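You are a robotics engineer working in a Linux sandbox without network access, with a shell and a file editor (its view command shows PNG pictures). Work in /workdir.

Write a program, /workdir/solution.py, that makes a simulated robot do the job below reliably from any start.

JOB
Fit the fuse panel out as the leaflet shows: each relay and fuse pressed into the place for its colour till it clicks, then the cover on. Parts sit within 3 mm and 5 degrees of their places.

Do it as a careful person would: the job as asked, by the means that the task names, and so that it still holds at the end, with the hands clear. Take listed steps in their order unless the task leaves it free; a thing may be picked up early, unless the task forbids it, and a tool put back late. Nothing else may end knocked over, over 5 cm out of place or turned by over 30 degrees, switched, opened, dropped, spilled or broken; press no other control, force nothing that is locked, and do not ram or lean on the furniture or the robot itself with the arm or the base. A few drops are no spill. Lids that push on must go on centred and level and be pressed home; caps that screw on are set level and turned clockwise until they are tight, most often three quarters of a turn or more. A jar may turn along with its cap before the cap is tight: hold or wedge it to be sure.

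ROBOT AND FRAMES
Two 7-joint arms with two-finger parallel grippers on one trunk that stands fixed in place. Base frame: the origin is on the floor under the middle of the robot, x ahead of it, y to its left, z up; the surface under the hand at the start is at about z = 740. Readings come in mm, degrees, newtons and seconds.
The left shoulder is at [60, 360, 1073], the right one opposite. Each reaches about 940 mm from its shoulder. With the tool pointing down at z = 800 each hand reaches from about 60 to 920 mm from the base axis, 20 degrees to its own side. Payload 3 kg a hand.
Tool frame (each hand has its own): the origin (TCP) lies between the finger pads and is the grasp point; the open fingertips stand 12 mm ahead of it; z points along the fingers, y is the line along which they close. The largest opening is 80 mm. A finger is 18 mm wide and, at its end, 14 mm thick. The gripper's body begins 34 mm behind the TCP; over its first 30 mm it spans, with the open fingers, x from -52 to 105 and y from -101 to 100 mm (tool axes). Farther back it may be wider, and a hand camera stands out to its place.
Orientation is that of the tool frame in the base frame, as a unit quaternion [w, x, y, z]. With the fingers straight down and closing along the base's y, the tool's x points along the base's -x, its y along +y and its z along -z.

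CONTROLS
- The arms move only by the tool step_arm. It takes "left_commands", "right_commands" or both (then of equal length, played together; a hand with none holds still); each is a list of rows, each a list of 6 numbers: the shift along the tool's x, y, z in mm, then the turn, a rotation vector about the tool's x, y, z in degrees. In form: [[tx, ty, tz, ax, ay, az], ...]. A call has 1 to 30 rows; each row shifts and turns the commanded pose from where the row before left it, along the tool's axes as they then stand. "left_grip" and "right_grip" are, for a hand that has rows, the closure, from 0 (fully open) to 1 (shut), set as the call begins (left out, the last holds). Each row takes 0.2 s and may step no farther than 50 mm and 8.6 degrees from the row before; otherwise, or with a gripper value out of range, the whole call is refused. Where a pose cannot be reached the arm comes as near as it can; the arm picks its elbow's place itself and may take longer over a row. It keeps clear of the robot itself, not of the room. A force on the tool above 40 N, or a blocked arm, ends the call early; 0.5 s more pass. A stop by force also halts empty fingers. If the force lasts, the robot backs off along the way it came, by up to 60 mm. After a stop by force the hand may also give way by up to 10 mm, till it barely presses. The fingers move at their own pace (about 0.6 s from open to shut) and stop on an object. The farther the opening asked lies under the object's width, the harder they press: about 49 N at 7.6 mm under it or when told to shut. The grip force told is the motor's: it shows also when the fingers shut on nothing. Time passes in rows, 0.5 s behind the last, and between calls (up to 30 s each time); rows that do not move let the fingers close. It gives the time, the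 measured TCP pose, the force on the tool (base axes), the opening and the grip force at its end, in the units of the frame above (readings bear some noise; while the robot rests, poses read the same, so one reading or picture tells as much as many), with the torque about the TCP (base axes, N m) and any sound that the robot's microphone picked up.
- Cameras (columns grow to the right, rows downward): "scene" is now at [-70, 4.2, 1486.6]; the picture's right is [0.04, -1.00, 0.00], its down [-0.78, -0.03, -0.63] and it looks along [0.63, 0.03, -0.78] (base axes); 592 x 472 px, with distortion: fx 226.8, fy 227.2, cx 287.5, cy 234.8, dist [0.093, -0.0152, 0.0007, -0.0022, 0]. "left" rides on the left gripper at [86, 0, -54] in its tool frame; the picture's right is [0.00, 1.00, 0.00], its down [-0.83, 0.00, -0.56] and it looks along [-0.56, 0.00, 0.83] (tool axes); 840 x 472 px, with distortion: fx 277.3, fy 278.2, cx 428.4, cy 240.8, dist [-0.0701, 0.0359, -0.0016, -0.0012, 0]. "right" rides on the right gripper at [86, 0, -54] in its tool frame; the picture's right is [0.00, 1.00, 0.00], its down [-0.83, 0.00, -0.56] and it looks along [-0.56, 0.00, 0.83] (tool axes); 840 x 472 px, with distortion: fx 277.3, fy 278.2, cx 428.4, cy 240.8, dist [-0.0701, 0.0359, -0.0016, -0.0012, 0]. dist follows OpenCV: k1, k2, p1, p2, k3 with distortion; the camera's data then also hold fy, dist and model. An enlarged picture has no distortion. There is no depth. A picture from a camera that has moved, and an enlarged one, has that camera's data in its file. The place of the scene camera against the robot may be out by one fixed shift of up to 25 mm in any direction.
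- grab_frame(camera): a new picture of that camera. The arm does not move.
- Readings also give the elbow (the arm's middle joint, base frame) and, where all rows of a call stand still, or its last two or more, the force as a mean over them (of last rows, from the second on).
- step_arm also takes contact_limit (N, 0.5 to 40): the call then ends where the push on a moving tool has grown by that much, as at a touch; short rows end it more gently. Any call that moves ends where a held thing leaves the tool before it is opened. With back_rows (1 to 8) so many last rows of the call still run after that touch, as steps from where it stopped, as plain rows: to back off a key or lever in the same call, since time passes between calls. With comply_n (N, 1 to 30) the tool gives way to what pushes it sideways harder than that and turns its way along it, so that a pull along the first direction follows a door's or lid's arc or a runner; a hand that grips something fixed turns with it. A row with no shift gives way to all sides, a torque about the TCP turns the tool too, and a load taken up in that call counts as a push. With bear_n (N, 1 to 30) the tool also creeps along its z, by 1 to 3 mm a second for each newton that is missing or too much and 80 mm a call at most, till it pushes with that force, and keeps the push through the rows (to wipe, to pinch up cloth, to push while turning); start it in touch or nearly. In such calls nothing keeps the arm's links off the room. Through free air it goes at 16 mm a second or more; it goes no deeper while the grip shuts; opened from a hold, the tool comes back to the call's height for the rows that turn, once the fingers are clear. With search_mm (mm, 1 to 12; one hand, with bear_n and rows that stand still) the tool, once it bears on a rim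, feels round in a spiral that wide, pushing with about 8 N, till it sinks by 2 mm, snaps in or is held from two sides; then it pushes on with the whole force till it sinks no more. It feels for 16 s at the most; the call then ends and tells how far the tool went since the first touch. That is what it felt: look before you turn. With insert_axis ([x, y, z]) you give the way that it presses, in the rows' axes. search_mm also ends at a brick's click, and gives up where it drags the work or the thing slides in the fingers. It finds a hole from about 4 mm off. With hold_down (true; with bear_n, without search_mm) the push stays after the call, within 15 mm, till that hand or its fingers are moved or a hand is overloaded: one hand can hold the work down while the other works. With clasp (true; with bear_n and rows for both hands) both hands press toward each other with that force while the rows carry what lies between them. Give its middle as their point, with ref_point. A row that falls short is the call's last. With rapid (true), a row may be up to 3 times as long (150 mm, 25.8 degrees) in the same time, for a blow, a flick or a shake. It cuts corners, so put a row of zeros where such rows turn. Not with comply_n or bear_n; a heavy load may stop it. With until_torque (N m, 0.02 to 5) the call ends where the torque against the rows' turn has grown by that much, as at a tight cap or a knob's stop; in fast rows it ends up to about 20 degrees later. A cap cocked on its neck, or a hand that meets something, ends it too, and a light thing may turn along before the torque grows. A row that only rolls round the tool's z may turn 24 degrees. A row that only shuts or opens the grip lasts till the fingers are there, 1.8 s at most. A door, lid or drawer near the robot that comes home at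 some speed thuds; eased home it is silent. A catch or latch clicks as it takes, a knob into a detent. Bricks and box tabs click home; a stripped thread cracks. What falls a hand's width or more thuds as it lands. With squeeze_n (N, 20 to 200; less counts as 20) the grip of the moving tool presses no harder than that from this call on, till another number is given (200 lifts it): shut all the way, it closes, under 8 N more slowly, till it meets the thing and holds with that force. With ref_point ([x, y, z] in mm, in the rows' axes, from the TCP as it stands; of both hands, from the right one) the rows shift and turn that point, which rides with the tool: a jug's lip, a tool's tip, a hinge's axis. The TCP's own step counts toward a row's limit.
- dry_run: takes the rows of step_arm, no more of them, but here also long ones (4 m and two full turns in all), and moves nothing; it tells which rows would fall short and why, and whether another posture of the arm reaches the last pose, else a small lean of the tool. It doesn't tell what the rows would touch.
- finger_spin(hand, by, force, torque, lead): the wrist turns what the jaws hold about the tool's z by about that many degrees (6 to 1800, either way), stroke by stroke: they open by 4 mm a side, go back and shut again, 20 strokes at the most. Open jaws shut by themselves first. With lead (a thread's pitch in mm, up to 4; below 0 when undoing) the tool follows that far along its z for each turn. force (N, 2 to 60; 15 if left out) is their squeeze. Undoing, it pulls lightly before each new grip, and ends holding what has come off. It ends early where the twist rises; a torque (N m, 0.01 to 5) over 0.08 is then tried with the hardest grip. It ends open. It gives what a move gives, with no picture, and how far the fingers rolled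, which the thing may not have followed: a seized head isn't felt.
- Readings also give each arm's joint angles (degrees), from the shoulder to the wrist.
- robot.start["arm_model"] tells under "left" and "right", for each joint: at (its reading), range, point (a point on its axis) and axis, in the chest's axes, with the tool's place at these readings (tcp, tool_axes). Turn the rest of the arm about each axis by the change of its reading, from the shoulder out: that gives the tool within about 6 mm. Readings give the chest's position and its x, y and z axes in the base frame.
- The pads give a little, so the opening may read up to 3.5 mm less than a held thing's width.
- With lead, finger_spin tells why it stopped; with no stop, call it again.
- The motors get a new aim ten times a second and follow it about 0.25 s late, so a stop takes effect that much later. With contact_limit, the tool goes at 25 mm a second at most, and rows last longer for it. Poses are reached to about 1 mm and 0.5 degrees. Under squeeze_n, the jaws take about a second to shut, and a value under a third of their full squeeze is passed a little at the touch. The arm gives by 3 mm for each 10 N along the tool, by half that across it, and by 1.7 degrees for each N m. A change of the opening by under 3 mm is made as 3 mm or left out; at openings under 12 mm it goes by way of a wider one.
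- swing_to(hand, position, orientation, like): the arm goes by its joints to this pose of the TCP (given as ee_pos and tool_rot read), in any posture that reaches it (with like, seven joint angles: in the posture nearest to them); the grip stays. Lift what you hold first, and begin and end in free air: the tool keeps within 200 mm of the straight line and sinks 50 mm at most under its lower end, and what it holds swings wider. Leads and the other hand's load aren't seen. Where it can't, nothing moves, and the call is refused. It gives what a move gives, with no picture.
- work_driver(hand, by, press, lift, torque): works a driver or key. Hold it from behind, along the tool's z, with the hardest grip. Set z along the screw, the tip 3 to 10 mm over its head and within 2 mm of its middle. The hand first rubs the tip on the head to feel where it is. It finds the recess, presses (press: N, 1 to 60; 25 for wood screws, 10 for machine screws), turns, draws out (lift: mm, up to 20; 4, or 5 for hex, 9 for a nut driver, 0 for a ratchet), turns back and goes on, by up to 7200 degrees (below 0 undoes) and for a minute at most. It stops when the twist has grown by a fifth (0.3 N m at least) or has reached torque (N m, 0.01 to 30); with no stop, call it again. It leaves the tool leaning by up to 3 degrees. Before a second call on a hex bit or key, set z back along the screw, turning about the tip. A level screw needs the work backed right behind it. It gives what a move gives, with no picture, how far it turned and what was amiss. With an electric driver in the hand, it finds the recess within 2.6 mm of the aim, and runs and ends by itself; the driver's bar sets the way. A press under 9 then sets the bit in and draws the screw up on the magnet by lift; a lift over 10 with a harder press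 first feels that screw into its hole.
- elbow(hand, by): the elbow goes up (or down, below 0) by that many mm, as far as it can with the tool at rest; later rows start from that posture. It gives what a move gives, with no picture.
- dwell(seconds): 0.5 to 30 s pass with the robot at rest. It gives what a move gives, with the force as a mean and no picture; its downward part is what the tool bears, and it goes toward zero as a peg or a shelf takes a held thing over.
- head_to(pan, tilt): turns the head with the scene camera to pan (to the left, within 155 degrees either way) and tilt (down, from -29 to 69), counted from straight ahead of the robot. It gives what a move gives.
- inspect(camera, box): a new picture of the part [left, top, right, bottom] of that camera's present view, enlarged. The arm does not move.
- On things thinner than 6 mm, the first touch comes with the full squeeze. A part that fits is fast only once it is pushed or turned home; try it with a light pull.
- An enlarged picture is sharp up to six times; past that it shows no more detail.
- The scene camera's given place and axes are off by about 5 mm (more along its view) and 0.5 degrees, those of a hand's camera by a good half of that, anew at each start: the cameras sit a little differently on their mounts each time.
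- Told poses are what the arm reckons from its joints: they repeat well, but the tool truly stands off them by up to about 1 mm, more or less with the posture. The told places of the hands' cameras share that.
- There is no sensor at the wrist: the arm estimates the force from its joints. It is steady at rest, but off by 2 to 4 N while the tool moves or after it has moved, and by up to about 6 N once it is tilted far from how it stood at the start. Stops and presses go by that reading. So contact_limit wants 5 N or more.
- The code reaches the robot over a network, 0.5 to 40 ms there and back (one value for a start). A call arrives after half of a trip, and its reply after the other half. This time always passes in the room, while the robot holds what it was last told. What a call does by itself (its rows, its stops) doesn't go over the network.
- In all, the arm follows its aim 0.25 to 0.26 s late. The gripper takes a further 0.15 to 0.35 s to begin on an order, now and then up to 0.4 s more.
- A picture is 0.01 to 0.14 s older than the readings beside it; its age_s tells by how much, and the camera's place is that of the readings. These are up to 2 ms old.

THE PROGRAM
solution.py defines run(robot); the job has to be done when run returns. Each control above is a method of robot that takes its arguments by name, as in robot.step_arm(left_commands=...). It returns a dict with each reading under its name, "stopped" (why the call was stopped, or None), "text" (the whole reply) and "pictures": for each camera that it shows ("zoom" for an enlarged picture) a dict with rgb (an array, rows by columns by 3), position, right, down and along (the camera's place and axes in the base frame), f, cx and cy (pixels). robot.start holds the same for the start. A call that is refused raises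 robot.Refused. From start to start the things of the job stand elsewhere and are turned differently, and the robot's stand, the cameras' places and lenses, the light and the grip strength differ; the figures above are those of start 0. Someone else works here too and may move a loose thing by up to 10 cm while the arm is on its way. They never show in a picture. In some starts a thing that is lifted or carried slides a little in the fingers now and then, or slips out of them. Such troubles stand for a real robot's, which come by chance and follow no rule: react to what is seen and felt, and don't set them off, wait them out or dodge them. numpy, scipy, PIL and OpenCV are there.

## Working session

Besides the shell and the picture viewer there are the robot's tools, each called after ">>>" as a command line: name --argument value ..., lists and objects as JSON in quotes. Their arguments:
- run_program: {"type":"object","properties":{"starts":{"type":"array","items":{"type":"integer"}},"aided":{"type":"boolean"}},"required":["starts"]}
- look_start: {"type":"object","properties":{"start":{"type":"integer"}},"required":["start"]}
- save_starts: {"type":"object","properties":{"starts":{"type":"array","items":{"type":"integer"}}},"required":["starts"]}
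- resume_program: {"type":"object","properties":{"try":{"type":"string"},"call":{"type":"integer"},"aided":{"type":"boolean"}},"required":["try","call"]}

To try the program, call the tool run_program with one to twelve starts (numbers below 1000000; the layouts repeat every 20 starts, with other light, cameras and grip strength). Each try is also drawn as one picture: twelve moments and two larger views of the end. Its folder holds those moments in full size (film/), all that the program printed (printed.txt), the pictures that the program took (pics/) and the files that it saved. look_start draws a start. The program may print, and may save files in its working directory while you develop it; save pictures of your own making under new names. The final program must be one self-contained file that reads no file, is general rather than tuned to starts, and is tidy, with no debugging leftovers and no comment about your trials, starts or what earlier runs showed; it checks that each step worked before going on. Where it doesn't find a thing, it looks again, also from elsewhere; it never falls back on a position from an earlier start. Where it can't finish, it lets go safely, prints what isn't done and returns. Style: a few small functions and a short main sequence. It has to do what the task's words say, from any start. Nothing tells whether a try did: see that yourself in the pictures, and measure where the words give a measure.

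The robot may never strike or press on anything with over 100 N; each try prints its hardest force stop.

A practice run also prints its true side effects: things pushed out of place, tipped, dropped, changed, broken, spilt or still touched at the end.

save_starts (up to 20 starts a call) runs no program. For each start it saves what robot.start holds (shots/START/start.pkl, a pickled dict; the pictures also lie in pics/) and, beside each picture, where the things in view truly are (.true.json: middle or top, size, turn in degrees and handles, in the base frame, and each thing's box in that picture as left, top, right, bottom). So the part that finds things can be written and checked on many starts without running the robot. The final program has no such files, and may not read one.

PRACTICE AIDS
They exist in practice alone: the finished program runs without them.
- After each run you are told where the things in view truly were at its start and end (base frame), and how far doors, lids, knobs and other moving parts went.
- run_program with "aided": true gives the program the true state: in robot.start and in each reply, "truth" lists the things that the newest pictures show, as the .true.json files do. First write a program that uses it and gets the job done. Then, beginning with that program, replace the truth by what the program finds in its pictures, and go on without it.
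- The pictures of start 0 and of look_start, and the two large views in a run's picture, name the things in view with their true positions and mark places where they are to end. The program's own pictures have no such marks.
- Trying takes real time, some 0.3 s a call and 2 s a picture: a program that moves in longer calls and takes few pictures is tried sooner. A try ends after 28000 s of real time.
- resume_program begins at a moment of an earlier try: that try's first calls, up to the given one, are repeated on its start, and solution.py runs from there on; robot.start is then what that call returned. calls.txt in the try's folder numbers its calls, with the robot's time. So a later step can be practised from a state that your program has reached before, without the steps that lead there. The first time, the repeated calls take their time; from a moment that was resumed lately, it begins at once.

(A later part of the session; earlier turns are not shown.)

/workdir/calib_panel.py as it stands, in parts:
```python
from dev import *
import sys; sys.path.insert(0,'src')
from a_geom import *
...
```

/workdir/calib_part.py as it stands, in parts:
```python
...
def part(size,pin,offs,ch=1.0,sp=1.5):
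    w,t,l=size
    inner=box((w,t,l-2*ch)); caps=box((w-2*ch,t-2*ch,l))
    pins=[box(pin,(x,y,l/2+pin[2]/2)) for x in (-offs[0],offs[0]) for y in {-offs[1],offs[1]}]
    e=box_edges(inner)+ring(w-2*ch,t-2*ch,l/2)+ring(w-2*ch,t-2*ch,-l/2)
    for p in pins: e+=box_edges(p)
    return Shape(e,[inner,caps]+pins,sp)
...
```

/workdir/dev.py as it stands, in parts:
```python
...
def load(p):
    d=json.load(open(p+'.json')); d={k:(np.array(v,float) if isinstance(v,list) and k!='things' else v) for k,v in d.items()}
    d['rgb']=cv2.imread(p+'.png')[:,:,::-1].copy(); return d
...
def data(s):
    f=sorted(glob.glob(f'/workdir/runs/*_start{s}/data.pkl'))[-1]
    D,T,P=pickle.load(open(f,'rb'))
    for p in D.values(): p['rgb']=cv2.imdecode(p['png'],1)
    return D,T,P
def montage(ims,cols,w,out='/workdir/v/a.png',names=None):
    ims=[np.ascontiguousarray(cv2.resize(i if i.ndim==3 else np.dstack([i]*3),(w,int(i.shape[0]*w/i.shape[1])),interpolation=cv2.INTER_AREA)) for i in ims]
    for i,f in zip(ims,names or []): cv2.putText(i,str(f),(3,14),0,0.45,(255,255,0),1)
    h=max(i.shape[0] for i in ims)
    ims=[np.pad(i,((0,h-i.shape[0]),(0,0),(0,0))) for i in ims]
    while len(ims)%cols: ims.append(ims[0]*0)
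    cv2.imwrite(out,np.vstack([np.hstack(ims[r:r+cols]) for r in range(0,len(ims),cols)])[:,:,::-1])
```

```bash
cd /workdir
python - <<'EOF'
import re
s=open('src/a_geom.py').read()
a=s.index('class View:'); b=s.index('    def project(self')
s=s[:a]+'''class View:
    """An enlarged picture with its camera's pose, and the bodies known to stand in front of it."""

    def __init__(self, picture, camera, screens=()):
        self.rgb = cv2.GaussianBlur(picture['rgb'].astype(np.float32), (0, 0), 0.9)
        self.eye, self.axes = camera[:3, 3], camera[:3, :3].T
        self.f, self.centre = picture['f'], np.array([picture['cx'], picture['cy']])
        self.size = np.array(self.rgb.shape[1::-1])
        self.screens = list(screens)

'''+s[b:]
open('src/a_geom_old.py.txt','w').write(open('src/a_geom.py').read())
open('/tmp/new_geom.py','w').write(s)
EOF
mkdir -p old && cp src/a_geom.py old/a_geom.py && rm src/a_geom_old.py.txt && sed -i "s/sys.path.insert(0,'src')/sys.path.insert(0,'old')/" calib_panel.py
cat > src/a_geom.py <<'EOF'
"""Fits out a fuse panel as its leaflet shows, and puts the cover on.

One hand takes each part off the bench and passes it to the other, which then holds it by its head,
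sights it onto its socket and presses it in. Things are located by fitting their edges to pictures
from the hand cameras. Poses are 4 x 4 matrices in the base frame; units are mm, degrees and newtons.
"""
import itertools
from collections import namedtuple

import cv2
import numpy as np
from numpy.linalg import inv, norm
from scipy.spatial.transform import Rotation

X, Y, Z = np.eye(3)


# ---------------------------------------------------------------- poses

def shift(*xyz):
    pose = np.eye(4)
    pose[:3, 3] = np.ravel(xyz)
    return pose


def turn(degrees):
    """The pose that turns by a rotation vector."""
    pose = np.eye(4)
    pose[:3, :3] = Rotation.from_rotvec(np.array(degrees, float), degrees=True).as_matrix()
    return pose


def frame(x, z):
    """The pose at the origin that has these x and z axes."""
    pose = np.eye(4)
    pose[:3, :3] = np.transpose([x, np.cross(z, x), z])
    return pose


def place_of(pose):
    return pose[:3, 3]


def rotation_of(pose):
    return Rotation.from_matrix(pose[:3, :3]).as_rotvec(degrees=True)


def apply(pose, points):
    return np.asarray(points, float) @ pose[:3, :3].T + place_of(pose)


def nudge(pose, step):
    """The pose shifted by step[:3] and turned about its own origin by step[3:], in base axes."""
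    return shift(place_of(pose) + step[:3]) @ turn(step[3:]) @ shift(-place_of(pose)) @ pose


def distance(a, b):
    return norm(place_of(a) - place_of(b))


def angle(a, b):
    return norm(rotation_of(inv(a) @ b))


def heading(vector):
    return np.degrees(np.arctan2(vector[1], vector[0]))


def wrapped(degrees):
    return (degrees + 180) % 360 - 180


# ---------------------------------------------------------------- boxes

Body = namedtuple('Body', 'pose boxes')


def box(size, centre=(0, 0, 0)):
    """A box as its lowest and highest corner."""
    return np.array(centre, float) + np.outer([-0.5, 0.5], size)


def corners(block):
    return np.array(list(itertools.product(*np.transpose(block))))


def box_edges(block):
    return [(a, b) for a, b in itertools.combinations(corners(block), 2) if np.count_nonzero(a != b) == 1]


def ring(size, centre):
    """The four edges of a level rectangle, anticlockwise from above."""
    points = centre + np.array([(-1, -1, 0), (1, -1, 0), (1, 1, 0), (-1, 1, 0)]) * np.r_[size[:2], 0] / 2
    return list(zip(points, np.roll(points, -1, axis=0)))


def hidden(points, eye, bodies):
    """Which points the bodies hide from the eye."""
    result = np.zeros(len(points), bool)
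    for pose, boxes in bodies:
        back, boxes = inv(pose), np.array(boxes)
        starts = apply(back, points)[:, None]
        rays = apply(back, eye) - starts + 1e-9
        low, high = (boxes[:, 0] + 0.15 - starts) / rays, (boxes[:, 1] - 0.15 - starts) / rays
        enter, leave = np.minimum(low, high).max(2), np.maximum(low, high).min(2)
        result |= ((leave > np.maximum(enter, 0)) & (enter < 1)).any(1)
    return result


def clearance(body, others):
    """The least gap between a body and the others, by separating axes; below zero where they overlap."""
    least, own = np.inf, np.array(body.boxes)
    for other in others:
        pose, boxes = inv(body.pose) @ other.pose, np.array(other.boxes)
        sides = pose[:3, :3].T
        axes = np.vstack([np.eye(3), sides, np.cross(np.eye(3)[:, None], sides).reshape(9, 3)])
        lengths = norm(axes, axis=1)
        axes = axes[lengths > 0.01] / lengths[lengths > 0.01, None]
        between = np.abs((apply(pose, boxes.mean(1)) - own.mean(1)[:, None]) @ axes.T)
        extents = np.diff(own, axis=1) @ np.abs(axes.T) + np.diff(boxes, axis=1)[:, 0] @ np.abs(sides @ axes.T)
        least = min(least, (between - extents / 2).max(2).min())
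    return least


# ---------------------------------------------------------------- fitting shapes to pictures

class Shape:
    """The straight edges of a thing, as points to look for in pictures, and the boxes that it fills.

    With lit_side, each edge runs so that its brighter side lies to the left in the picture.
    """

    def __init__(self, edges, boxes, spacing, lit_side=False):
        points, directions = [], []
        for a, b in np.array(edges, float):
            count = int(round(norm(b - a) / spacing))
            points += [a + (b - a) * (i + 1) / (count + 1) for i in range(count)]
            directions += [(b - a) / norm(b - a)] * count
        self.points, self.directions = np.array(points), np.array(directions)
        self.boxes, self.lit_side = np.array(boxes), lit_side


class View:
    """An enlarged picture with its camera's pose, and the bodies known to stand in front of it."""

    def __init__(self, picture, camera, screens=()):
        self.rgb = cv2.GaussianBlur(picture['rgb'].astype(np.float32), (0, 0), 0.9)
        self.eye, self.axes = place_of(camera), camera[:3, :3].T
        self.f, self.centre = picture['f'], np.array([picture['cx'], picture['cy']])
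        self.size = np.array(self.rgb.shape[1::-1])
        self.screens = list(screens)

    def project(self, points):
        local = (points - self.eye) @ self.axes.T
        return local[..., :2] / np.maximum(local[..., 2:], 1) * self.f + self.centre

    def at_height(self, pixels, z):
        rays = (np.asarray(pixels, float) - self.centre) / self.f @ self.axes[:2] + self.axes[2]
        return self.eye + rays * (z - self.eye[2]) / np.minimum(rays[..., 2:], -1e-3)

    def scale(self, point):
        """Pixels per mm at a point."""
        return self.f / max((point - self.eye) @ self.axes[2], 1)

    def shows(self, points, margin=3):
        pixels = self.project(points)
        inside = np.all((pixels > margin) & (pixels < self.size - margin), axis=1)
        return inside & ~hidden(points, self.eye, self.screens)

    def sample(self, pixels):
        return cv2.remap(self.rgb, pixels.astype(np.float32), None, cv2.INTER_LINEAR, borderMode=cv2.BORDER_REPLICATE)


def find_edges(view, shape, pose, reach):
    """Looks across each visible edge of the shape, up to reach mm away, for the edge in the picture.

    Returns the shape's points, their normals in the picture, the pixel offsets and the edges' contrasts.
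    """
    points = apply(pose, shape.points)
    seen = view.shows(points) & ~hidden(points, view.eye, [Body(pose, shape.boxes)])
    if not seen.any():
        return np.zeros((0, 3)), np.zeros((0, 2)), np.zeros(0), np.zeros(0)
    points = points[seen]
    pixels = view.project(points)
    along = view.project(points + shape.directions[seen] @ pose[:3, :3].T) - pixels
    along /= norm(along, axis=1, keepdims=True) + 1e-9
    normals = along[:, ::-1] * [1, -1]
    half = int(np.clip(reach * view.scale(place_of(pose)), 2, 50))
    steps = np.arange(-half - 2, half + 3)
    lines = pixels[:, None] + steps[:, None] * normals[:, None]
    profile = sum(view.sample(lines + side * along[:, None]) for side in (-1.5, 0, 1.5)) / 3
    change = profile[:, 2:] - profile[:, :-2]
    contrast = np.maximum(change.mean(2), 0) if shape.lit_side else np.sqrt((change ** 2).mean(2))
    inner = contrast[:, 1:-1]
    peaks = inner * (inner >= contrast[:, :-2]) * (inner >= contrast[:, 2:])
    best = np.argmax(np.sqrt(peaks) * np.exp(-(steps[2:-2] / half) ** 2 / 1.5), axis=1)
    before, peak, after = (contrast[np.arange(len(best)), best + i] for i in range(3))
    offsets = best - half + np.clip((before - after) / (2 * (before - 2 * peak + after) - 1e-6), -0.5, 0.5)
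    return points, normals, offsets, peaks[np.arange(len(best)), best]


def fit_step(views, shape, pose, guess, freedom, reach):
    """Moves the pose toward the edges within reach; returns it with the share of edges that agree."""
    slopes, misses, weights = [], [], []
    for view in views:
        points, normals, offsets, contrast = find_edges(view, shape, pose, reach)
        levers = np.radians(points - place_of(pose))
        moves = [axis + 0 * levers for axis in np.eye(3)] + [np.cross(axis, levers) for axis in np.eye(3)]
        slopes.append(((view.project(points + moves) - view.project(points)) * normals).sum(2).T)
        misses.append(offsets)
        weights.append(np.clip(contrast / 8 - 0.4, 0, 1))
    slopes, misses, weights = np.vstack(slopes) @ freedom, np.concatenate(misses), np.concatenate(weights)
    if len(misses) < 12:
        return pose, 0.0
    tolerance = max(0.35 * reach * views[0].scale(place_of(pose)), 0.8)
    drift = np.linalg.pinv(freedom) @ np.r_[place_of(pose) - place_of(guess), rotation_of(pose @ inv(guess))]
    step = np.zeros(6)
    for _ in range(5):
        trust = weights / (1 + ((misses - slopes @ step) / tolerance) ** 2) ** 2
        weighted = slopes.T * trust / (3 * tolerance ** 2)
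        step = np.linalg.solve(weighted @ slopes + np.eye(6), weighted @ misses - drift)
    agreeing = weights * np.exp(-((misses - slopes @ step) / (1.5 * tolerance)) ** 2)
    return nudge(pose, freedom @ step), float(agreeing.mean())


def fit(views, shape, guesses, freedom, reaches):
    """Finds the pose near one of the guesses at which a shape's edges lie on those in the views.

    freedom tells how far a guess may be off along x, y, z (mm) and about them (degrees). The search
    narrows through the reaches, dropping the worst guesses on the way. Returns the pose and its score.
    """
    tries = [(guess, 0.0, guess) for guess in guesses]
    for count, reach in enumerate(reaches):
        tries = [(*fit_step(views, shape, pose, guess, np.diag(freedom), reach), guess) for pose, _, guess in tries]
        tries.sort(key=lambda attempt: -attempt[1])
        if count > 0:
            tries = tries[:max(6, len(tries) * 2 // 3)]
    return tries[0][:2]


def around(pose, step, axes=(X, Y)):
    """The pose, and the poses a step away from it along the axes."""
    return [pose] + [shift(side * step * axis) @ pose for axis in axes for side in (-1, 1)]
EOF
cat > src/b_models.py <<'EOF'


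# ---------------------------------------------------------------- the hands and the things of the job

DOWN = frame(-X, -Z)
CAMERA = shift(86, 0, -54) @ turn(-34.24 * Y) @ frame(Y, Z)
LENS_F, LENS_CENTRE, PICTURE_SIZE = 277.5, np.array([428.4, 240.8]), np.array([840, 472])
FINGER_EDGES = np.array([[(8.36, 9.56, 10.84), (8.56, 9.46, -5.1)], [(8.29, 8.08, -5.76), (-9.16, 8.07, -5.78)],
                         [(7.77, 9.33, 10.54), (4.7, 0.21, 12.76)], [(-9.75, 8.17, -5.1), (-10.43, 0.29, -4.54)]])
FINGER_BOXES = np.array([[(-9.5, 0, -6), (9.5, 15.5, 12.5)], [(-11, 4, -20), (11, 24, -6)],
                         [(-11, 12, -34), (11, 34, -20)]])
PALM_BOXES = np.array([[(-24, -101, -110), (24, 101, -34)], [(-52, -20, -110), (-24, 20, -37)],
                       [(24, -24, -110), (105, 24, -37)], [(-60, -60, -260), (60, 60, -70)]])


def both_fingers(points, gap):
    """Edges or boxes of one finger, measured from its pad, for both fingers at this opening."""
    points = points + gap / 2 * Y
    return np.concatenate([points, points * [1, -1, 1]])


def hand(pose, gap):
    return Body(pose, np.concatenate([np.sort(both_fingers(FINGER_BOXES, gap), axis=1), PALM_BOXES]))


class Kind:
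    """A kind of part. Its origin is the middle of its case; x is its width, y its thickness, z along its pins."""

    def __init__(self, name, size, pin, pin_places, rim, row, pitch, count):
        self.name, self.size = name, np.array(size)
        self.tip = size[2] / 2 + pin[2]
        case, ends = box(self.size - 2 * Z), self.size - 2 * (X + Y)
        pins = [box(pin, (x, y, self.tip - pin[2] / 2)) for x, y in pin_places]
        pin_edges = [edge for block in pins for edge in box_edges(block)]
        chamfers = ring(ends, size[2] / 2 * Z) + ring(ends, -size[2] / 2 * Z)
        self.rough = Shape(box_edges(box(self.size - 0.6)) + pin_edges, [box(self.size - 0.6)] + pins, 3.5)
        self.shape = Shape(box_edges(case) + chamfers + pin_edges, [case, box(ends)] + pins, 2)
        self.rim = rim
        self.sockets = [np.array([row, ((count - 1) / 2 - i) * pitch, 0]) for i in range(count)]


RELAY = Kind('relay', (28, 22, 26), (2.9, 0.8, 10.4), [(x, y) for x in (-7.5, 7.5) for y in (-4.1, 4.1)],
             rim=(35.25, 29.22), row=26, pitch=50, count=4)
FUSE = Kind('fuse', (29, 9, 22), (7.9, 0.8, 12), [(-8.1, 0), (8.1, 0)],
            rim=(36.35, 16.04), row=-24, pitch=29, count=7)

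# The panel's origin is its middle, level with the sockets' rims; the relays' row lies toward its x.
PANEL_HEIGHT, SOCKET_DEPTH = 36, 6.6
PANEL = Shape([edge for kind in (RELAY, FUSE) for socket in kind.sockets for edge in ring(kind.rim, socket)],
              [box((115, 219, 22), -25 * Z), box((110, 214, 14), -7 * Z), box((98, 262, 4), -34 * Z)]
              + [box((10, 10, 4), (x, y, -30)) for x in (-40, 40) for y in (-121, 121)], 4, lit_side=True)
BENCH = np.array([(-370, -630), (340, 630)])

# The cover's origin is the middle of its handle, which runs along x.
COVER_HEIGHT, HANDLE, LID = 48, box((55, 13, 17)), box((220.5, 116.5, 39), -28.5 * Z)
COVER = Shape(box_edges(HANDLE) + ring(LID[1] - LID[0], -9 * Z), [HANDLE, LID], 4)
STRIP_HEIGHT = 19

# The leaflet's origin is the middle of its lower edge; x runs up the page and y to the left.
LEAFLET_FOOT, LEAFLET_LEAN = 4.4, turn(-60 * Y)
LEAFLET = Shape(ring((297, 420), 148.5 * X), [box((302, 422, 12), (146, 0, -6))], 8, lit_side=True)
DRAWING_MIDDLE, DRAWING_SCALE = np.array([65, -125.6, 0]), 0.521

HUES = {'red': 2, 'orange': 28, 'yellow': 52, 'green': 137, 'teal': 183, 'blue': 222, 'purple': 268}

Part = namedtuple('Part', 'colour kind pose')
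Slot = namedtuple('Slot', 'colour kind socket')


def body_of(part):
    return Body(part.pose, part.kind.shape.boxes)
EOF
python - <<'EOF'
exec(open('/workdir/src/a_geom.py').read()+open('/workdir/src/b_models.py').read())
print(CAMERA[:3,:3].T.round(4))
EOF
```

```text
[[ 0.      1.      0.    ]
 [-0.8267  0.     -0.5627]
 [-0.5627  0.      0.8267]]
```

```bash
cd /workdir && cat > src/c_vision.py <<'EOF'


# ---------------------------------------------------------------- finding things in pictures

COLOURS = [*HUES, 'white']
FLAT, ON_SIDE, ON_HEAD, UPRIGHT = frame(Y, X), frame(Z, X), frame(X, Z), DOWN
PLAN_CORNER, PLAN_SIZE = np.array([0, -900]), (1300, 1800)


def toned(view):
    """The picture's colours in units of the bench's grey."""
    pixels = view.rgb[::4, ::4].reshape(-1, 3)
    light = pixels.mean(1)
    return view.rgb / np.median(pixels[light > 0.6 * np.percentile(light, 75)], axis=0)


def colour_labels(rgb, white=1.12):
    """For each pixel its index in COLOURS, or -1."""
    hue, saturation, value = cv2.split(cv2.cvtColor(rgb.astype(np.float32), cv2.COLOR_RGB2HSV))
    nearest = np.argmin([np.abs(wrapped(hue - known)) for known in HUES.values()], axis=0)
    coloured = (saturation > 0.2) & (saturation * value > 0.22)
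    return np.where(coloured, nearest, np.where(value > white, COLOURS.index('white'), -1))


def morph(mask, operation, width):
    disc = cv2.getStructuringElement(cv2.MORPH_ELLIPSE, (width, width))
    return cv2.morphologyEx(mask.astype(np.uint8), operation, disc)


def silhouette(view, bodies):
    mask = np.zeros(view.rgb.shape[:2], np.uint8)
    for pose, boxes in bodies:
        for block in boxes:
            pixels = view.project(apply(pose, corners(block)))
            cv2.fillConvexPoly(mask, cv2.convexHull(pixels.round().astype(np.int32)), 1)
    return mask > 0


def footprints(views, masks, heights, width):
    """Outlines on the bench of the things, at least so wide, that fill the masks between two heights."""
    plan = np.zeros(PLAN_SIZE[::-1], np.uint8)
    for view, mask in zip(views, masks):
        pixels = np.float32([(0, 0), (1, 0), (1, 1), (0, 1)] * view.size)
        warps = [cv2.getPerspectiveTransform(pixels, np.float32(view.at_height(pixels, z)[:, :2] - PLAN_CORNER))
                 for z in heights]
        plan |= np.min([cv2.warpPerspective(mask.astype(np.uint8), warp, PLAN_SIZE) for warp in warps], axis=0)
    cv2.drawContours(plan, cv2.findContours(plan, cv2.RETR_EXTERNAL, cv2.CHAIN_APPROX_SIMPLE)[0], -1, 1, cv2.FILLED)
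    found = cv2.findContours(morph(plan, cv2.MORPH_OPEN, width), cv2.RETR_EXTERNAL, cv2.CHAIN_APPROX_SIMPLE)[0]
    return [np.float32(outline[:, 0] + PLAN_CORNER) for outline in found]


def rectangle(outline, z):
    """Pose, length and width of the rectangle round an outline; x runs along its length."""
    middle, sides, yaw = cv2.minAreaRect(outline)
    return shift(*middle, z) @ turn((yaw + 90 * (sides[1] > sides[0])) * Z), max(sides), min(sides)


def best_of(fits, least):
    pose, score = max(fits, key=lambda found: found[1], default=(None, 0))
    return pose if score > least else None


def find_panel(view, table):
    dark = morph(toned(view).mean(2) < 0.6, cv2.MORPH_CLOSE, 5)
    fits = []
    for outline in footprints([view], [dark], (table, table + 22), 81):
        pose, length, width = rectangle(outline, table + PANEL_HEIGHT)
        if 190 < length < 260 and 95 < width < 150:
            guesses = [guess for yaw in (-90, 90) for guess in around(pose @ turn(yaw * Z), 5)]
            fits.append(fit([view], PANEL, guesses, [8, 8, 8, 0, 0, 3], [8, 6, 4, 3, 2, 2]))
    return best_of(fits, 0.55)


def find_leaflet(views, table):
    fits = []
    for outline in footprints(views, [toned(view).mean(2) > 1.15 for view in views], [table + LEAFLET_FOOT], 41):
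        left, right = (np.r_[outline[np.argmin(outline @ (1, -0.6 * side))], table + LEAFLET_FOOT] for side in (1, -1))
        if 300 < norm(left - right) < 520:
            along = (left - right) / norm(left - right)
            middles = [(left + right) / 2, left - 200 * along, right + 200 * along]
            guesses = [guess for middle in middles
                       for guess in around(shift(middle) @ turn((heading(along) - 90) * Z) @ LEAFLET_LEAN, 10)]
            fits.append(fit(views, LEAFLET, guesses, [15, 15, 1, 0, 0, 5], [16, 12, 8, 5, 3, 3]))
    return best_of(fits, 0.5)


def read_leaflet(view, leaflet):
    """The slots in working order, with the colours that the drawing from above gives them; None if unclear."""
    places = [(kind, socket) for kind in (RELAY, FUSE) for socket in kind.sockets]
    marks = DRAWING_MIDDLE + DRAWING_SCALE * np.array([socket for _, socket in places])
    patch = np.array([(x, y, 0) for x in (-4, -2, 0, 2, 4) for y in (-1, 0, 1)])
    paper = np.median(view.sample(view.project(apply(leaflet, DRAWING_MIDDLE - 40 * X + 5 * patch[None]))), axis=1)
    slips = [(x, y, 0) for x in range(-6, 7, 2) for y in range(-5, 6)]
    samples = [view.sample(view.project(apply(leaflet, marks[:, None] + patch + slip))) / paper for slip in slips]
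    clearest = max(samples, key=lambda rgb: np.ptp(rgb, axis=2).mean())
    labels = colour_labels(1.5 * np.median(clearest, axis=1)[None], white=1.0)[0]
    if (labels < 0).any() or not view.shows(apply(leaflet, marks)).all():
        return None
    return [Slot(COLOURS[label], *place) for label, place in zip(labels, places)]


def find_strips(views, table):
    """The wooden strips, as bodies to keep clear of."""
    wood = [np.isin(colour_labels(toned(view)), (COLOURS.index('orange'), COLOURS.index('yellow'))) for view in views]
    found = [rectangle(outline, table + STRIP_HEIGHT / 2) for outline in footprints(views, wood, (table, table + 14), 43)]
    return [Body(pose, [box((length + 1, width + 1, STRIP_HEIGHT))]) for pose, length, width in found if width < 75]


def find_cover(views, table, others):
    dark = [(toned(view).mean(2) < 0.5) & ~silhouette(view, others) for view in views]
    fits = []
    for outline in footprints(views, dark, (table + COVER_HEIGHT - 6, table + COVER_HEIGHT + 6), 9):
        pose, length, width = rectangle(outline, table + COVER_HEIGHT)
        if 45 < length < 75 and width < 28:
            fits.append(fit(views, COVER, around(pose, 3), [4, 4, 1, 0, 0, 5], [6, 4, 3, 2, 2]))
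    return best_of(fits, 0.2)


def resting(kind, face, place, floor, yaws):
    """Poses of a part that rests with this face on a floor."""
    depth = min(apply(face, corners(block))[:, 2].min() for block in kind.shape.boxes)
    return [shift(*place[:2], floor - depth) @ turn(yaw * Z) @ face for yaw in yaws]


def likeness(views, part):
    """The share of the part's case that has its colour in the pictures."""
    points = apply(part.pose, np.array(list(itertools.product((-0.4, -0.15, 0.15, 0.4), repeat=3))) * part.kind.size)
    shares = [np.mean(colour_labels(view.sample(view.project(points[None])) / view.grey) == COLOURS.index(part.colour))
              for view in views]
    return max(shares)


def patches(view, colour, labels, z):
    """The middles of the patches of a colour that are as large as a part, taken to lie at this height."""
    scale = view.f / (view.eye[2] - z)
    depth = cv2.distanceTransform(morph(labels == COLOURS.index(colour), cv2.MORPH_CLOSE, 3), cv2.DIST_L2, 5)
    depth = cv2.GaussianBlur(depth, (0, 0), 2 * scale)
    while depth.max() > 3.5 * scale:
        _, deepest, _, pixel = cv2.minMaxLoc(depth)
        cv2.circle(depth, pixel, int(deepest + 10 * scale), 0, cv2.FILLED)
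        if deepest < 22 * scale:
            yield pixel
EOF
python - <<'EOF'
s=open('/workdir/src/a_geom.py').read()
s=s.replace("""        self.screens = list(screens)

    def project""","""        self.screens = list(screens)
        pixels = self.rgb[::4, ::4].reshape(-1, 3)
        self.grey = np.median(pixels[pixels.mean(1) > 0.6 * np.percentile(pixels.mean(1), 75)], axis=0)

    def project""")
open('/workdir/src/a_geom.py','w').write(s)
s=open('/workdir/src/c_vision.py').read()
a=s.index('def toned'); b=s.index('def colour_labels')
s=s[:a]+'''def toned(view):
    """The picture's colours in units of the bench's grey."""
    return view.rgb / view.grey


'''+s[b:]
open('/workdir/src/c_vision.py','w').write(s)
EOF
cat > S.py <<'EOF'
import glob,pickle,time
for f in sorted(glob.glob('/workdir/src/*.py')): exec(compile(open(f).read(),f,'exec'))
from dev import data,montage,load
CAL=pickle.load(open('/workdir/cal.pkl','rb'))
def toolT(t):
    M=np.eye(4); M[:3,:3]=t[1]; M[:3,3]=t[0]; return M
def dview(d,s):
    x=CAL[s,d['hand']]; M=toolT(d['tool'])
    return View(d,M@nudge(CAMERA,x[:6]),[hand(M,d['gap'])._replace(boxes=hand(M,d['gap']).boxes[:6])])
def draw(view,shape,pose,im=None,col=(255,0,255),r=1):
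    im=view.rgb.astype(np.uint8).copy() if im is None else im
    for u in view.project(find_edges(view,shape,pose,1)[0]): cv2.circle(im,(int(round(u[0])),int(round(u[1]))),r,col,-1)
    return im
EOF
cat > t_big.py <<'EOF'
from S import *
import S
_b=best_of
def best_of(fits,least):
    print('(%s)'%','.join('%.2f'%f[1] for f in fits),end=''); return _b(fits,least)
S.best_of=best_of
for s in range(20):
    D,T,P=data(s); V=[dview(D[k],s) for k in ('left_near','right_near','left_far','right_far')]; th={t['name']:t for t in T}
    t=time.time(); print(s,end=' ')
    for v in V:
        p=find_panel(v,740)
        if p is not None: print('panel',(place_of(p)-P-[2,0,0]).round(1),round(heading(p[:,0]),1),end=' '); break
    panel=shift(P+[2,0,0])
    L=find_leaflet(V,740); l=th['leaflet']
    print('leaf',None if L is None else apply(inv(shift(*l['centre'][:2],740)@turn((l['yaw']+90)*Z)),place_of(L)).round(1),end=' ')
    if L is None: print(); continue
    sl=read_leaflet(dview(D['leaflet'],s),L); print(sl and ''.join(x.colour[0] for x in sl),end=' ')
    st=find_strips(V,740); print([np.ptp(b.boxes[0],axis=0)[:2].round().tolist() for b in st],end=' ')
    C=find_cover(V,740,st+[Body(L,LEAFLET.boxes),Body(panel,PANEL.boxes)]); c=th['fuse panel cover']
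    print('cover',None if C is None else ((place_of(C)[:2]-c['centre'][:2]).round(1),round(wrapped(2*(heading(C[:,0])-c['yaw']))/2,1)),'%.1fs'%(time.time()-t))
EOF
python t_big.py | sed 's/np.float64//g; s/array//g'
```

```text
0 ()()()()(0.76)leaf [-96.5  -0.1   4.6] wpptgrybyog [[242.0, 54.0], [199.0, 54.0]] (0.11,0.62)cover (([-0.7, -0.1]), (0.5)) 2.8s
1 ()()()()(0.74)leaf [-94.3  -0.2   4.7] wpptgrybyog [[240.0, 54.0], [198.0, 55.0]] (0.19,0.18,0.60,0.08)cover (([3.3, 0. ]), (0.0)) 2.9s
2 ()()()()(0.66)leaf [-98.4  -1.9   4.7] wpptgrybyog [[242.0, 55.0], [200.0, 54.0]] (0.68,0.10)cover (([-1.5, -1.1]), (-0.3)) 2.6s
3 ()()()()(0.93)leaf [-95.9   0.5   4.3] wpptgrybyog [[242.0, 57.0], [199.0, 56.0]] (0.68)cover (([-1.3, -0.3]), (0.4)) 2.6s
4 ()()()()(0.82)leaf [-96.8   0.2   4.7] wpptgrybyog [[241.0, 55.0], [200.0, 58.0]] (0.56)cover (([-0.6,  0.5]), (0.1)) 2.5s
5 ()()()()(0.93)leaf [-98.   -0.5   4.7] wpptgrybyog [[241.0, 54.0], [199.0, 54.0]] (0.60)cover (([-1.3,  0.9]), (0.1)) 2.5s
6 ()()()()(0.86)leaf [-94.4   1.8   4.5] wpptgrybyog [[241.0, 54.0], [200.0, 54.0]] (0.61)cover (([0.7, 1.3]), (0.4)) 2.6s
7 ()()()()(0.97)leaf [-96.4   0.5   4.1] wpptgrybyog [[241.0, 55.0], [199.0, 55.0]] (0.69)cover (([-1.6,  0.1]), (-0.1)) 2.8s
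8 ()()(0.90)panel [0.6 1.3 0.8] -0.3 (0.87)leaf [-96.3  -0.5   5.7] wpptgrybyog [[243.0, 55.0], [199.0, 55.0]] (0.61,0.09)cover (([2.3, 0.9]), (0.7)) 2.5s
9 ()()()()(0.83)leaf [-97.4  -0.5   5.3] wpptgrybyog [[242.0, 55.0], [201.0, 55.0]] (0.48)cover (([0.3, 1. ]), (0.8)) 2.8s
10 (0.89)panel [-0.9  0.7  1. ] -0.0 (0.72)leaf [-96.   -0.1   4.4] wpptgrybyog [[241.0, 54.0], [199.0, 55.0]] (0.19,0.45)cover (([-2.6,  2.6]), (-0.1)) 1.6s
11 ()()()()(0.92)leaf [-95.1  -0.1   4. ] wpptgrybyog [[241.0, 54.0], [198.0, 54.0]] (0.12,0.53)cover (([-1.5,  0.6]), (0.2)) 2.8s
12 ()()()()(0.55)leaf [-95.7  -0.8   4.4] wpptgrybyog [[241.0, 55.0], [199.0, 54.0]] (0.12,0.18,0.19,0.56)cover (([-0.1, -0.1]), (-0.3)) 3.0s
13 ()()()()(0.68)leaf [-94.7  -0.8   4.7] wpptgrybyog [[242.0, 55.0], [200.0, 57.0]] (0.70)cover (([-1.8, -0.7]), (-0.2)) 2.4s
14 (0.94)panel [-0.9 -0.  -0.5] -0.2 (0.97)leaf [-96.2  -1.1   5. ] wpptgrybyog [[240.0, 54.0], [199.0, 54.0]] (0.64)cover (([0.2, 0. ]), (0.2)) 1.3s
15 ()()()()(0.92)leaf [-97.8  -0.7   4.5] wpptgrybyog [[241.0, 54.0], [199.0, 54.0]] (0.73,0.08)cover (([-1.5, -0. ]), (-0.2)) 2.4s
16 ()()()()(0.95)leaf [-95.3  -0.8   3.9] wpptgrybyog [[240.0, 53.0], [198.0, 54.0]] (0.17,0.67)cover (([-1.2,  0. ]), (-0.2)) 2.5s
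17 ()()()(0.91)panel [ 1.7 -0.6  4. ] -0.1 (0.70)leaf [-93.5  -0.5   4.4] wpptgrybyog [[242.0, 57.0], [199.0, 56.0]] (0.53)cover (([ 1.5, -0.1]), (0.3)) 2.4s
18 ()()()(0.94)panel [ 0.3 -1.3  1. ] -0.3 (0.97)leaf [-95.4  -0.8   4.8] wpptgrybyog [[241.0, 54.0], [198.0, 55.0]] (0.80)cover (([-2.1, -0.7]), (-0.1)) 2.5s
19 ()()(0.94)panel [-0.9 -0.3 -0.6] -0.1 (0.78)leaf [-96.3  -0.5   4.3] wpptgrybyog [[241.0, 56.0], [199.0, 55.0]] (0.80)cover (([-0.1,  1.2]), (-0.0)) 1.9s
```

```bash
cd /workdir && python - <<'EOF'
s=open('/workdir/src/c_vision.py').read()
s=s.replace("return best_of(fits, 0.5)\n","return best_of(fits, 0.4)\n").replace("return best_of(fits, 0.2)\n","return best_of(fits, 0.33)\n").replace("(length + 1, width + 1, STRIP","(length - 2, width - 1, STRIP")
s=s[:s.index('def likeness')]+'''def floor_under(place, table, bodies):
    """The height of the highest of the level bodies, or of the bench, at a place."""
    tops = [table]
    for pose, boxes in bodies:
        local = apply(inv(pose), place)[:2]
        tops += [pose[2, 3] + high[2] for low, high in boxes if all(low[:2] < local) and all(local < high[:2])]
    return max(tops)


def likeness(views, part):
    """The share of the part's case that has its colour in the pictures."""
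    points = apply(part.pose, np.array(list(itertools.product((-0.4, -0.15, 0.15, 0.4), repeat=3))) * part.kind.size)
    labels = [colour_labels(view.sample(view.project(points[None])) / view.grey) for view in views]
    return max(np.mean(found == COLOURS.index(part.colour)) for found in labels)


def patches(mask, scale):
    """The middle pixels of those patches in a mask that are about as large as a part."""
    depth = cv2.distanceTransform(morph(mask, cv2.MORPH_CLOSE, 3), cv2.DIST_L2, 5)
    depth = cv2.GaussianBlur(depth, (0, 0), 2 * scale)
    while depth.max() > 3 * scale:
        _, deepest, _, pixel = cv2.minMaxLoc(depth)
        cv2.circle(depth, pixel, int(deepest + 12 * scale), 0, cv2.FILLED)
        if deepest < 20 * scale:
            yield pixel


def sightings(view, slots, table, furniture, ignored):
    """For each patch that has the colour of a slot: the slot, the patch's place and the floor there."""
    labels = np.where(silhouette(view, ignored), -1, colour_labels(toned(view)))
    bare = ~silhouette(view, furniture)
    for slot in {slot.colour: slot for slot in slots}.values():
        mask = labels == COLOURS.index(slot.colour)
        for pixel in patches(mask & bare if slot.colour == 'orange' else mask, view.f / (view.eye[2] - table)):
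            for z in np.arange(table + 80, table, -2):
                place = view.at_height(pixel, z)
                floor = floor_under(place, table, furniture)
                if z < floor + 0.8 * slot.kind.size[1]:
                    yield slot, place, floor
                    break


def rough_part(views, slot, place, floor):
    """Fits a part to a patch of its colour. Returns the part and its score."""
    views = [view for view in views if view.shows(place[None] + 8 * Z, 25).all()]
    guesses = resting(slot.kind, FLAT, place, floor, range(0, 360, 15))
    pose, score = fit(views, slot.kind.rough, guesses, [5, 5, 1.5, 3, 3, 12], [7, 5, 4, 3, 2, 2]) if views else (None, 0)
    part = Part(slot.colour, slot.kind, pose)
    return part, score and score * likeness(views, part)
'''
open('/workdir/src/c_vision.py','w').write(s)
EOF
cat > t_parts.py <<'EOF'
from S import *
import sys
code=dict(w='white',p='purple',t='teal',g='green',r='red',y='yellow',b='blue',o='orange')
slots=[Slot(code[c],k,so) for c,(k,so) in zip('wpptgrybyog',[(k,so) for k in (RELAY,FUSE) for so in k.sockets])]
def world(s):
    D,T,P=data(s); V=[dview(D[k],s) for k in ('left_near','right_near','left_far','right_far')]
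    panel=Body(shift(P+[2,0,0]),PANEL.boxes); L=Body(find_leaflet(V,740),LEAFLET.boxes); st=find_strips(V,740)
    C=Body(find_cover(V,740,st+[L,panel]),COVER.boxes)
    return D,T,P,V,panel,L,st,C
if __name__=='__main__':
  OUT={}
  for s in map(int,sys.argv[1:]):
    D,T,P,V,panel,L,st,C=world(s); t0=time.time()
    cand=[]
    for v in V:
        for slot,place,floor in sightings(v,slots,740,[panel]+st,[L]+v.screens):
            rel=place[:2]-P[:2]
            if all(BENCH[0]<rel)and all(rel<BENCH[1]) and not any(c[0].colour==slot.colour and norm(c[1]-place)<12 for c in cand): cand.append((slot,place,floor))
    res=[rough_part(V,*c)+(c[1],) for c in cand]
    tp=[t for t in T if t['size'][0]<30]; good=[];bad=[]; used=set()
    for p,sc,pl in sorted(res,key=lambda r:-r[1]):
        if p.pose is None: continue
        c=apply(p.pose,[0,0,(p.kind.tip-p.kind.size[2]/2)/2]); t=min(tp,key=lambda t:norm(c-t['centre'])); e=norm(c-t['centre'])
        if t['name'].startswith(p.colour) and e<20:
            if id(t) in used: continue
            used.add(id(t)); good.append((round(sc,2),p.colour,round(e,1),round(wrapped(heading(p.pose[:,2])-t['yaw']))))
        else: bad.append((round(sc,2),p.colour,(pl-P).round()[:2].tolist()))
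    print(s,len(cand),len(good),'/',len(tp),'%.1fs'%(time.time()-t0),'low',good[-2:],'off',[g for g in good if g[2]>3.5 or abs(g[3])>5],'bad',bad[:2])
    OUT[s]=([(p.colour,p.kind.name,p.pose,sc) for p,sc,_ in res if sc>.25],tuple(panel),tuple(L),[tuple(b) for b in st],tuple(C))
    pickle.dump(OUT[s],open(f'/tmp/world{s}.pkl','wb'))
EOF
(python t_parts.py 0 1 2 3 4 5 6 7 8 9 > /tmp/a.txt 2>&1 & python t_parts.py 10 11 12 13 14 15 16 17 18 19 > /tmp/b.txt 2>&1; wait); cat /tmp/a.txt /tmp/b.txt| sed 's/np.float64//g; s/array//g; s/[(),]//g'
```

```text
0 93 11 / 11 7.6s low [0.65 'teal' 0.6 0 0.62 'purple' 0.9 -1] off [] bad [0.27 'white' [306.0 217.0] 0.24 'white' [336.0 212.0]]
1 75 11 / 11 6.4s low [0.67 'yellow' 1.8 0 0.64 'purple' 2.2 0] off [0.86 'teal' 1.5 76] bad [0.28 'white' [308.0 132.0] 0.23 'white' [339.0 128.0]]
2 52 11 / 11 5.1s low [0.71 'blue' 2.3 0 0.67 'yellow' 1.3 -1] off [] bad [0.22 'white' [-33.0 -126.0] 0.17 'white' [-16.0 -127.0]]
3 97 11 / 11 7.4s low [0.62 'white' 0.1 -1 0.57 'green' 2.5 174] off [0.57 'green' 2.5 174] bad [0.32 'white' [311.0 -188.0] 0.25 'white' [-40.0 -128.0]]
4 102 11 / 11 8.3s low [0.71 'yellow' 1.1 0 0.68 'white' 0.9 1] off [] bad [0.2 'white' [-33.0 -128.0] 0.17 'white' [-18.0 -128.0]]
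5 73 11 / 11 6.9s low [0.66 'purple' 0.6 0 0.64 'green' 1.2 1] off [0.75 'green' 3.3 -89] bad [0.22 'white' [-31.0 -129.0] 0.19 'white' [-15.0 -130.0]]
6 66 11 / 11 6.3s low [0.65 'teal' 2.2 1 0.32 'white' 4.5 168] off [0.87 'yellow' 1.4 6 0.32 'white' 4.5 168] bad [0.26 'white' [275.0 -179.0] 0.24 'white' [-28.0 -129.0]]
7 76 11 / 11 7.0s low [0.75 'green' 0.9 0 0.56 'white' 0.5 0] off [0.8 'yellow' 0.5 -7] bad [0.27 'white' [-34.0 -126.0] 0.25 'white' [339.0 -88.0]]
8 82 10 / 11 6.9s low [0.74 'green' 1.2 -1 0.42 'white' 2.2 6] off [0.92 'green' 1.9 -78 0.42 'white' 2.2 6] bad [0.83 'yellow' [-188.0 140.0] 0.32 'white' [336.0 -184.0]]
9 85 11 / 11 7.0s low [0.67 'yellow' 0.5 0 0.53 'white' 6.2 170] off [0.53 'white' 6.2 170] bad [0.22 'white' [-34.0 126.0] 0.19 'white' [-19.0 126.0]]
10 92 10 / 11 7.0s low [0.51 'teal' 2.3 6 0.31 'purple' 11.8 4] off [0.85 'yellow' 0.9 103 0.51 'teal' 2.3 6 0.31 'purple' 11.8 4] bad [0.28 'white' [-180.0 76.0] 0.2 'white' [24.0 126.0]]
11 104 11 / 11 8.3s low [0.72 'white' 1.0 0 0.71 'purple' 2.9 179] off [0.79 'orange' 0.8 122 0.71 'purple' 2.9 179] bad [0.2 'white' [328.0 219.0] 0.2 'white' [291.0 222.0]]
12 89 11 / 11 7.5s low [0.71 'purple' 0.5 2 0.48 'blue' 16.7 -4] off [0.89 'red' 6.9 -5 0.88 'yellow' 12.1 -3 0.86 'yellow' 10.2 -58 0.85 'orange' 7.6 -3 0.83 'green' 7.9 -3 0.83 'green' 12.1 -5 0.48 'blue' 16.7 -4] bad [0.26 'white' [-181.0 242.0] 0.2 'white' [22.0 -127.0]]
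13 73 11 / 11 6.7s low [0.62 'white' 0.8 -1 0.48 'orange' 1.9 -12] off [0.89 'yellow' 1.3 -10 0.48 'orange' 1.9 -12] bad [0.27 'white' [304.0 202.0] 0.26 'white' [338.0 199.0]]
14 76 11 / 11 6.3s low [0.55 'blue' 1.2 -1 0.39 'yellow' 7.7 -2] off [0.39 'yellow' 7.7 -2] bad [0.28 'white' [337.0 -149.0] 0.25 'white' [4.0 124.0]]
15 57 11 / 11 5.7s low [0.73 'yellow' 0.9 1 0.6 'white' 1.0 0] off [] bad [0.2 'white' [298.0 263.0] 0.18 'white' [-108.0 144.0]]
16 50 11 / 11 4.3s low [0.76 'green' 1.0 -1 0.74 'purple' 1.0 -2] off [] bad [0.27 'white' [331.0 -106.0] 0.2 'white' [29.0 -126.0]]
17 58 11 / 11 5.2s low [0.58 'white' 1.8 -1 0.3 'teal' 4.0 19] off [0.3 'teal' 4.0 19] bad [0.26 'white' [21.0 -123.0] 0.24 'white' [-13.0 -122.0]]
18 97 11 / 11 9.2s low [0.7 'purple' 0.9 0 0.69 'teal' 1.3 0] off [0.82 'yellow' 1.3 51] bad [0.13 'white' [-87.0 159.0] 0.11 'white' [-99.0 147.0]]
19 75 11 / 11 7.4s low [0.4 'white' 1.5 0 0.32 'teal' 6.9 -1] off [0.81 'yellow' 1.1 -29 0.32 'teal' 6.9 -1] bad [0.23 'white' [-153.0 220.0] 0.23 'white' [200.0 -109.0]]
```

```bash
cd /workdir && cat > t_show.py <<'EOF'
from t_parts import *
ims=[];names=[]
for s,col,thr in [(6,'white',.4),(10,'purple',.4),(17,'teal',.4),(19,'teal',.4),(19,'white',.45),(8,'white',.45),(12,'blue',.5),(13,'orange',.5)]:
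    D,T,P=data(s); V=[dview(D[k],s) for k in ('left_near','right_near','left_far','right_far')]
    parts=pickle.load(open(f'/tmp/world{s}.pkl','rb'))[0]
    c,k,pose,sc=max([p for p in parts if p[0]==col and p[3]<thr],key=lambda p:p[3]); k=RELAY if k=='relay' else FUSE
    for v in V:
        u=v.project(place_of(pose)).astype(int)
        if v.shows(place_of(pose)[None],0)[0]:
            im=cv2.resize(np.pad(v.rgb.astype(np.uint8),((45,45),(45,45),(0,0)))[u[1]:u[1]+90,u[0]:u[0]+90],None,fx=3,fy=3,interpolation=cv2.INTER_CUBIC)
            for q in v.project(find_edges(v,k.rough,pose,1)[0]): cv2.circle(im,tuple(((q-u+45)*3+1).round().astype(int).tolist()),1,(255,0,0),-1)
            ims.append(im); names.append(f'{s} {col} {sc:.2f}')
montage(ims,6,270,names=names)
EOF
python t_show.py
```

```text
(no output)
```

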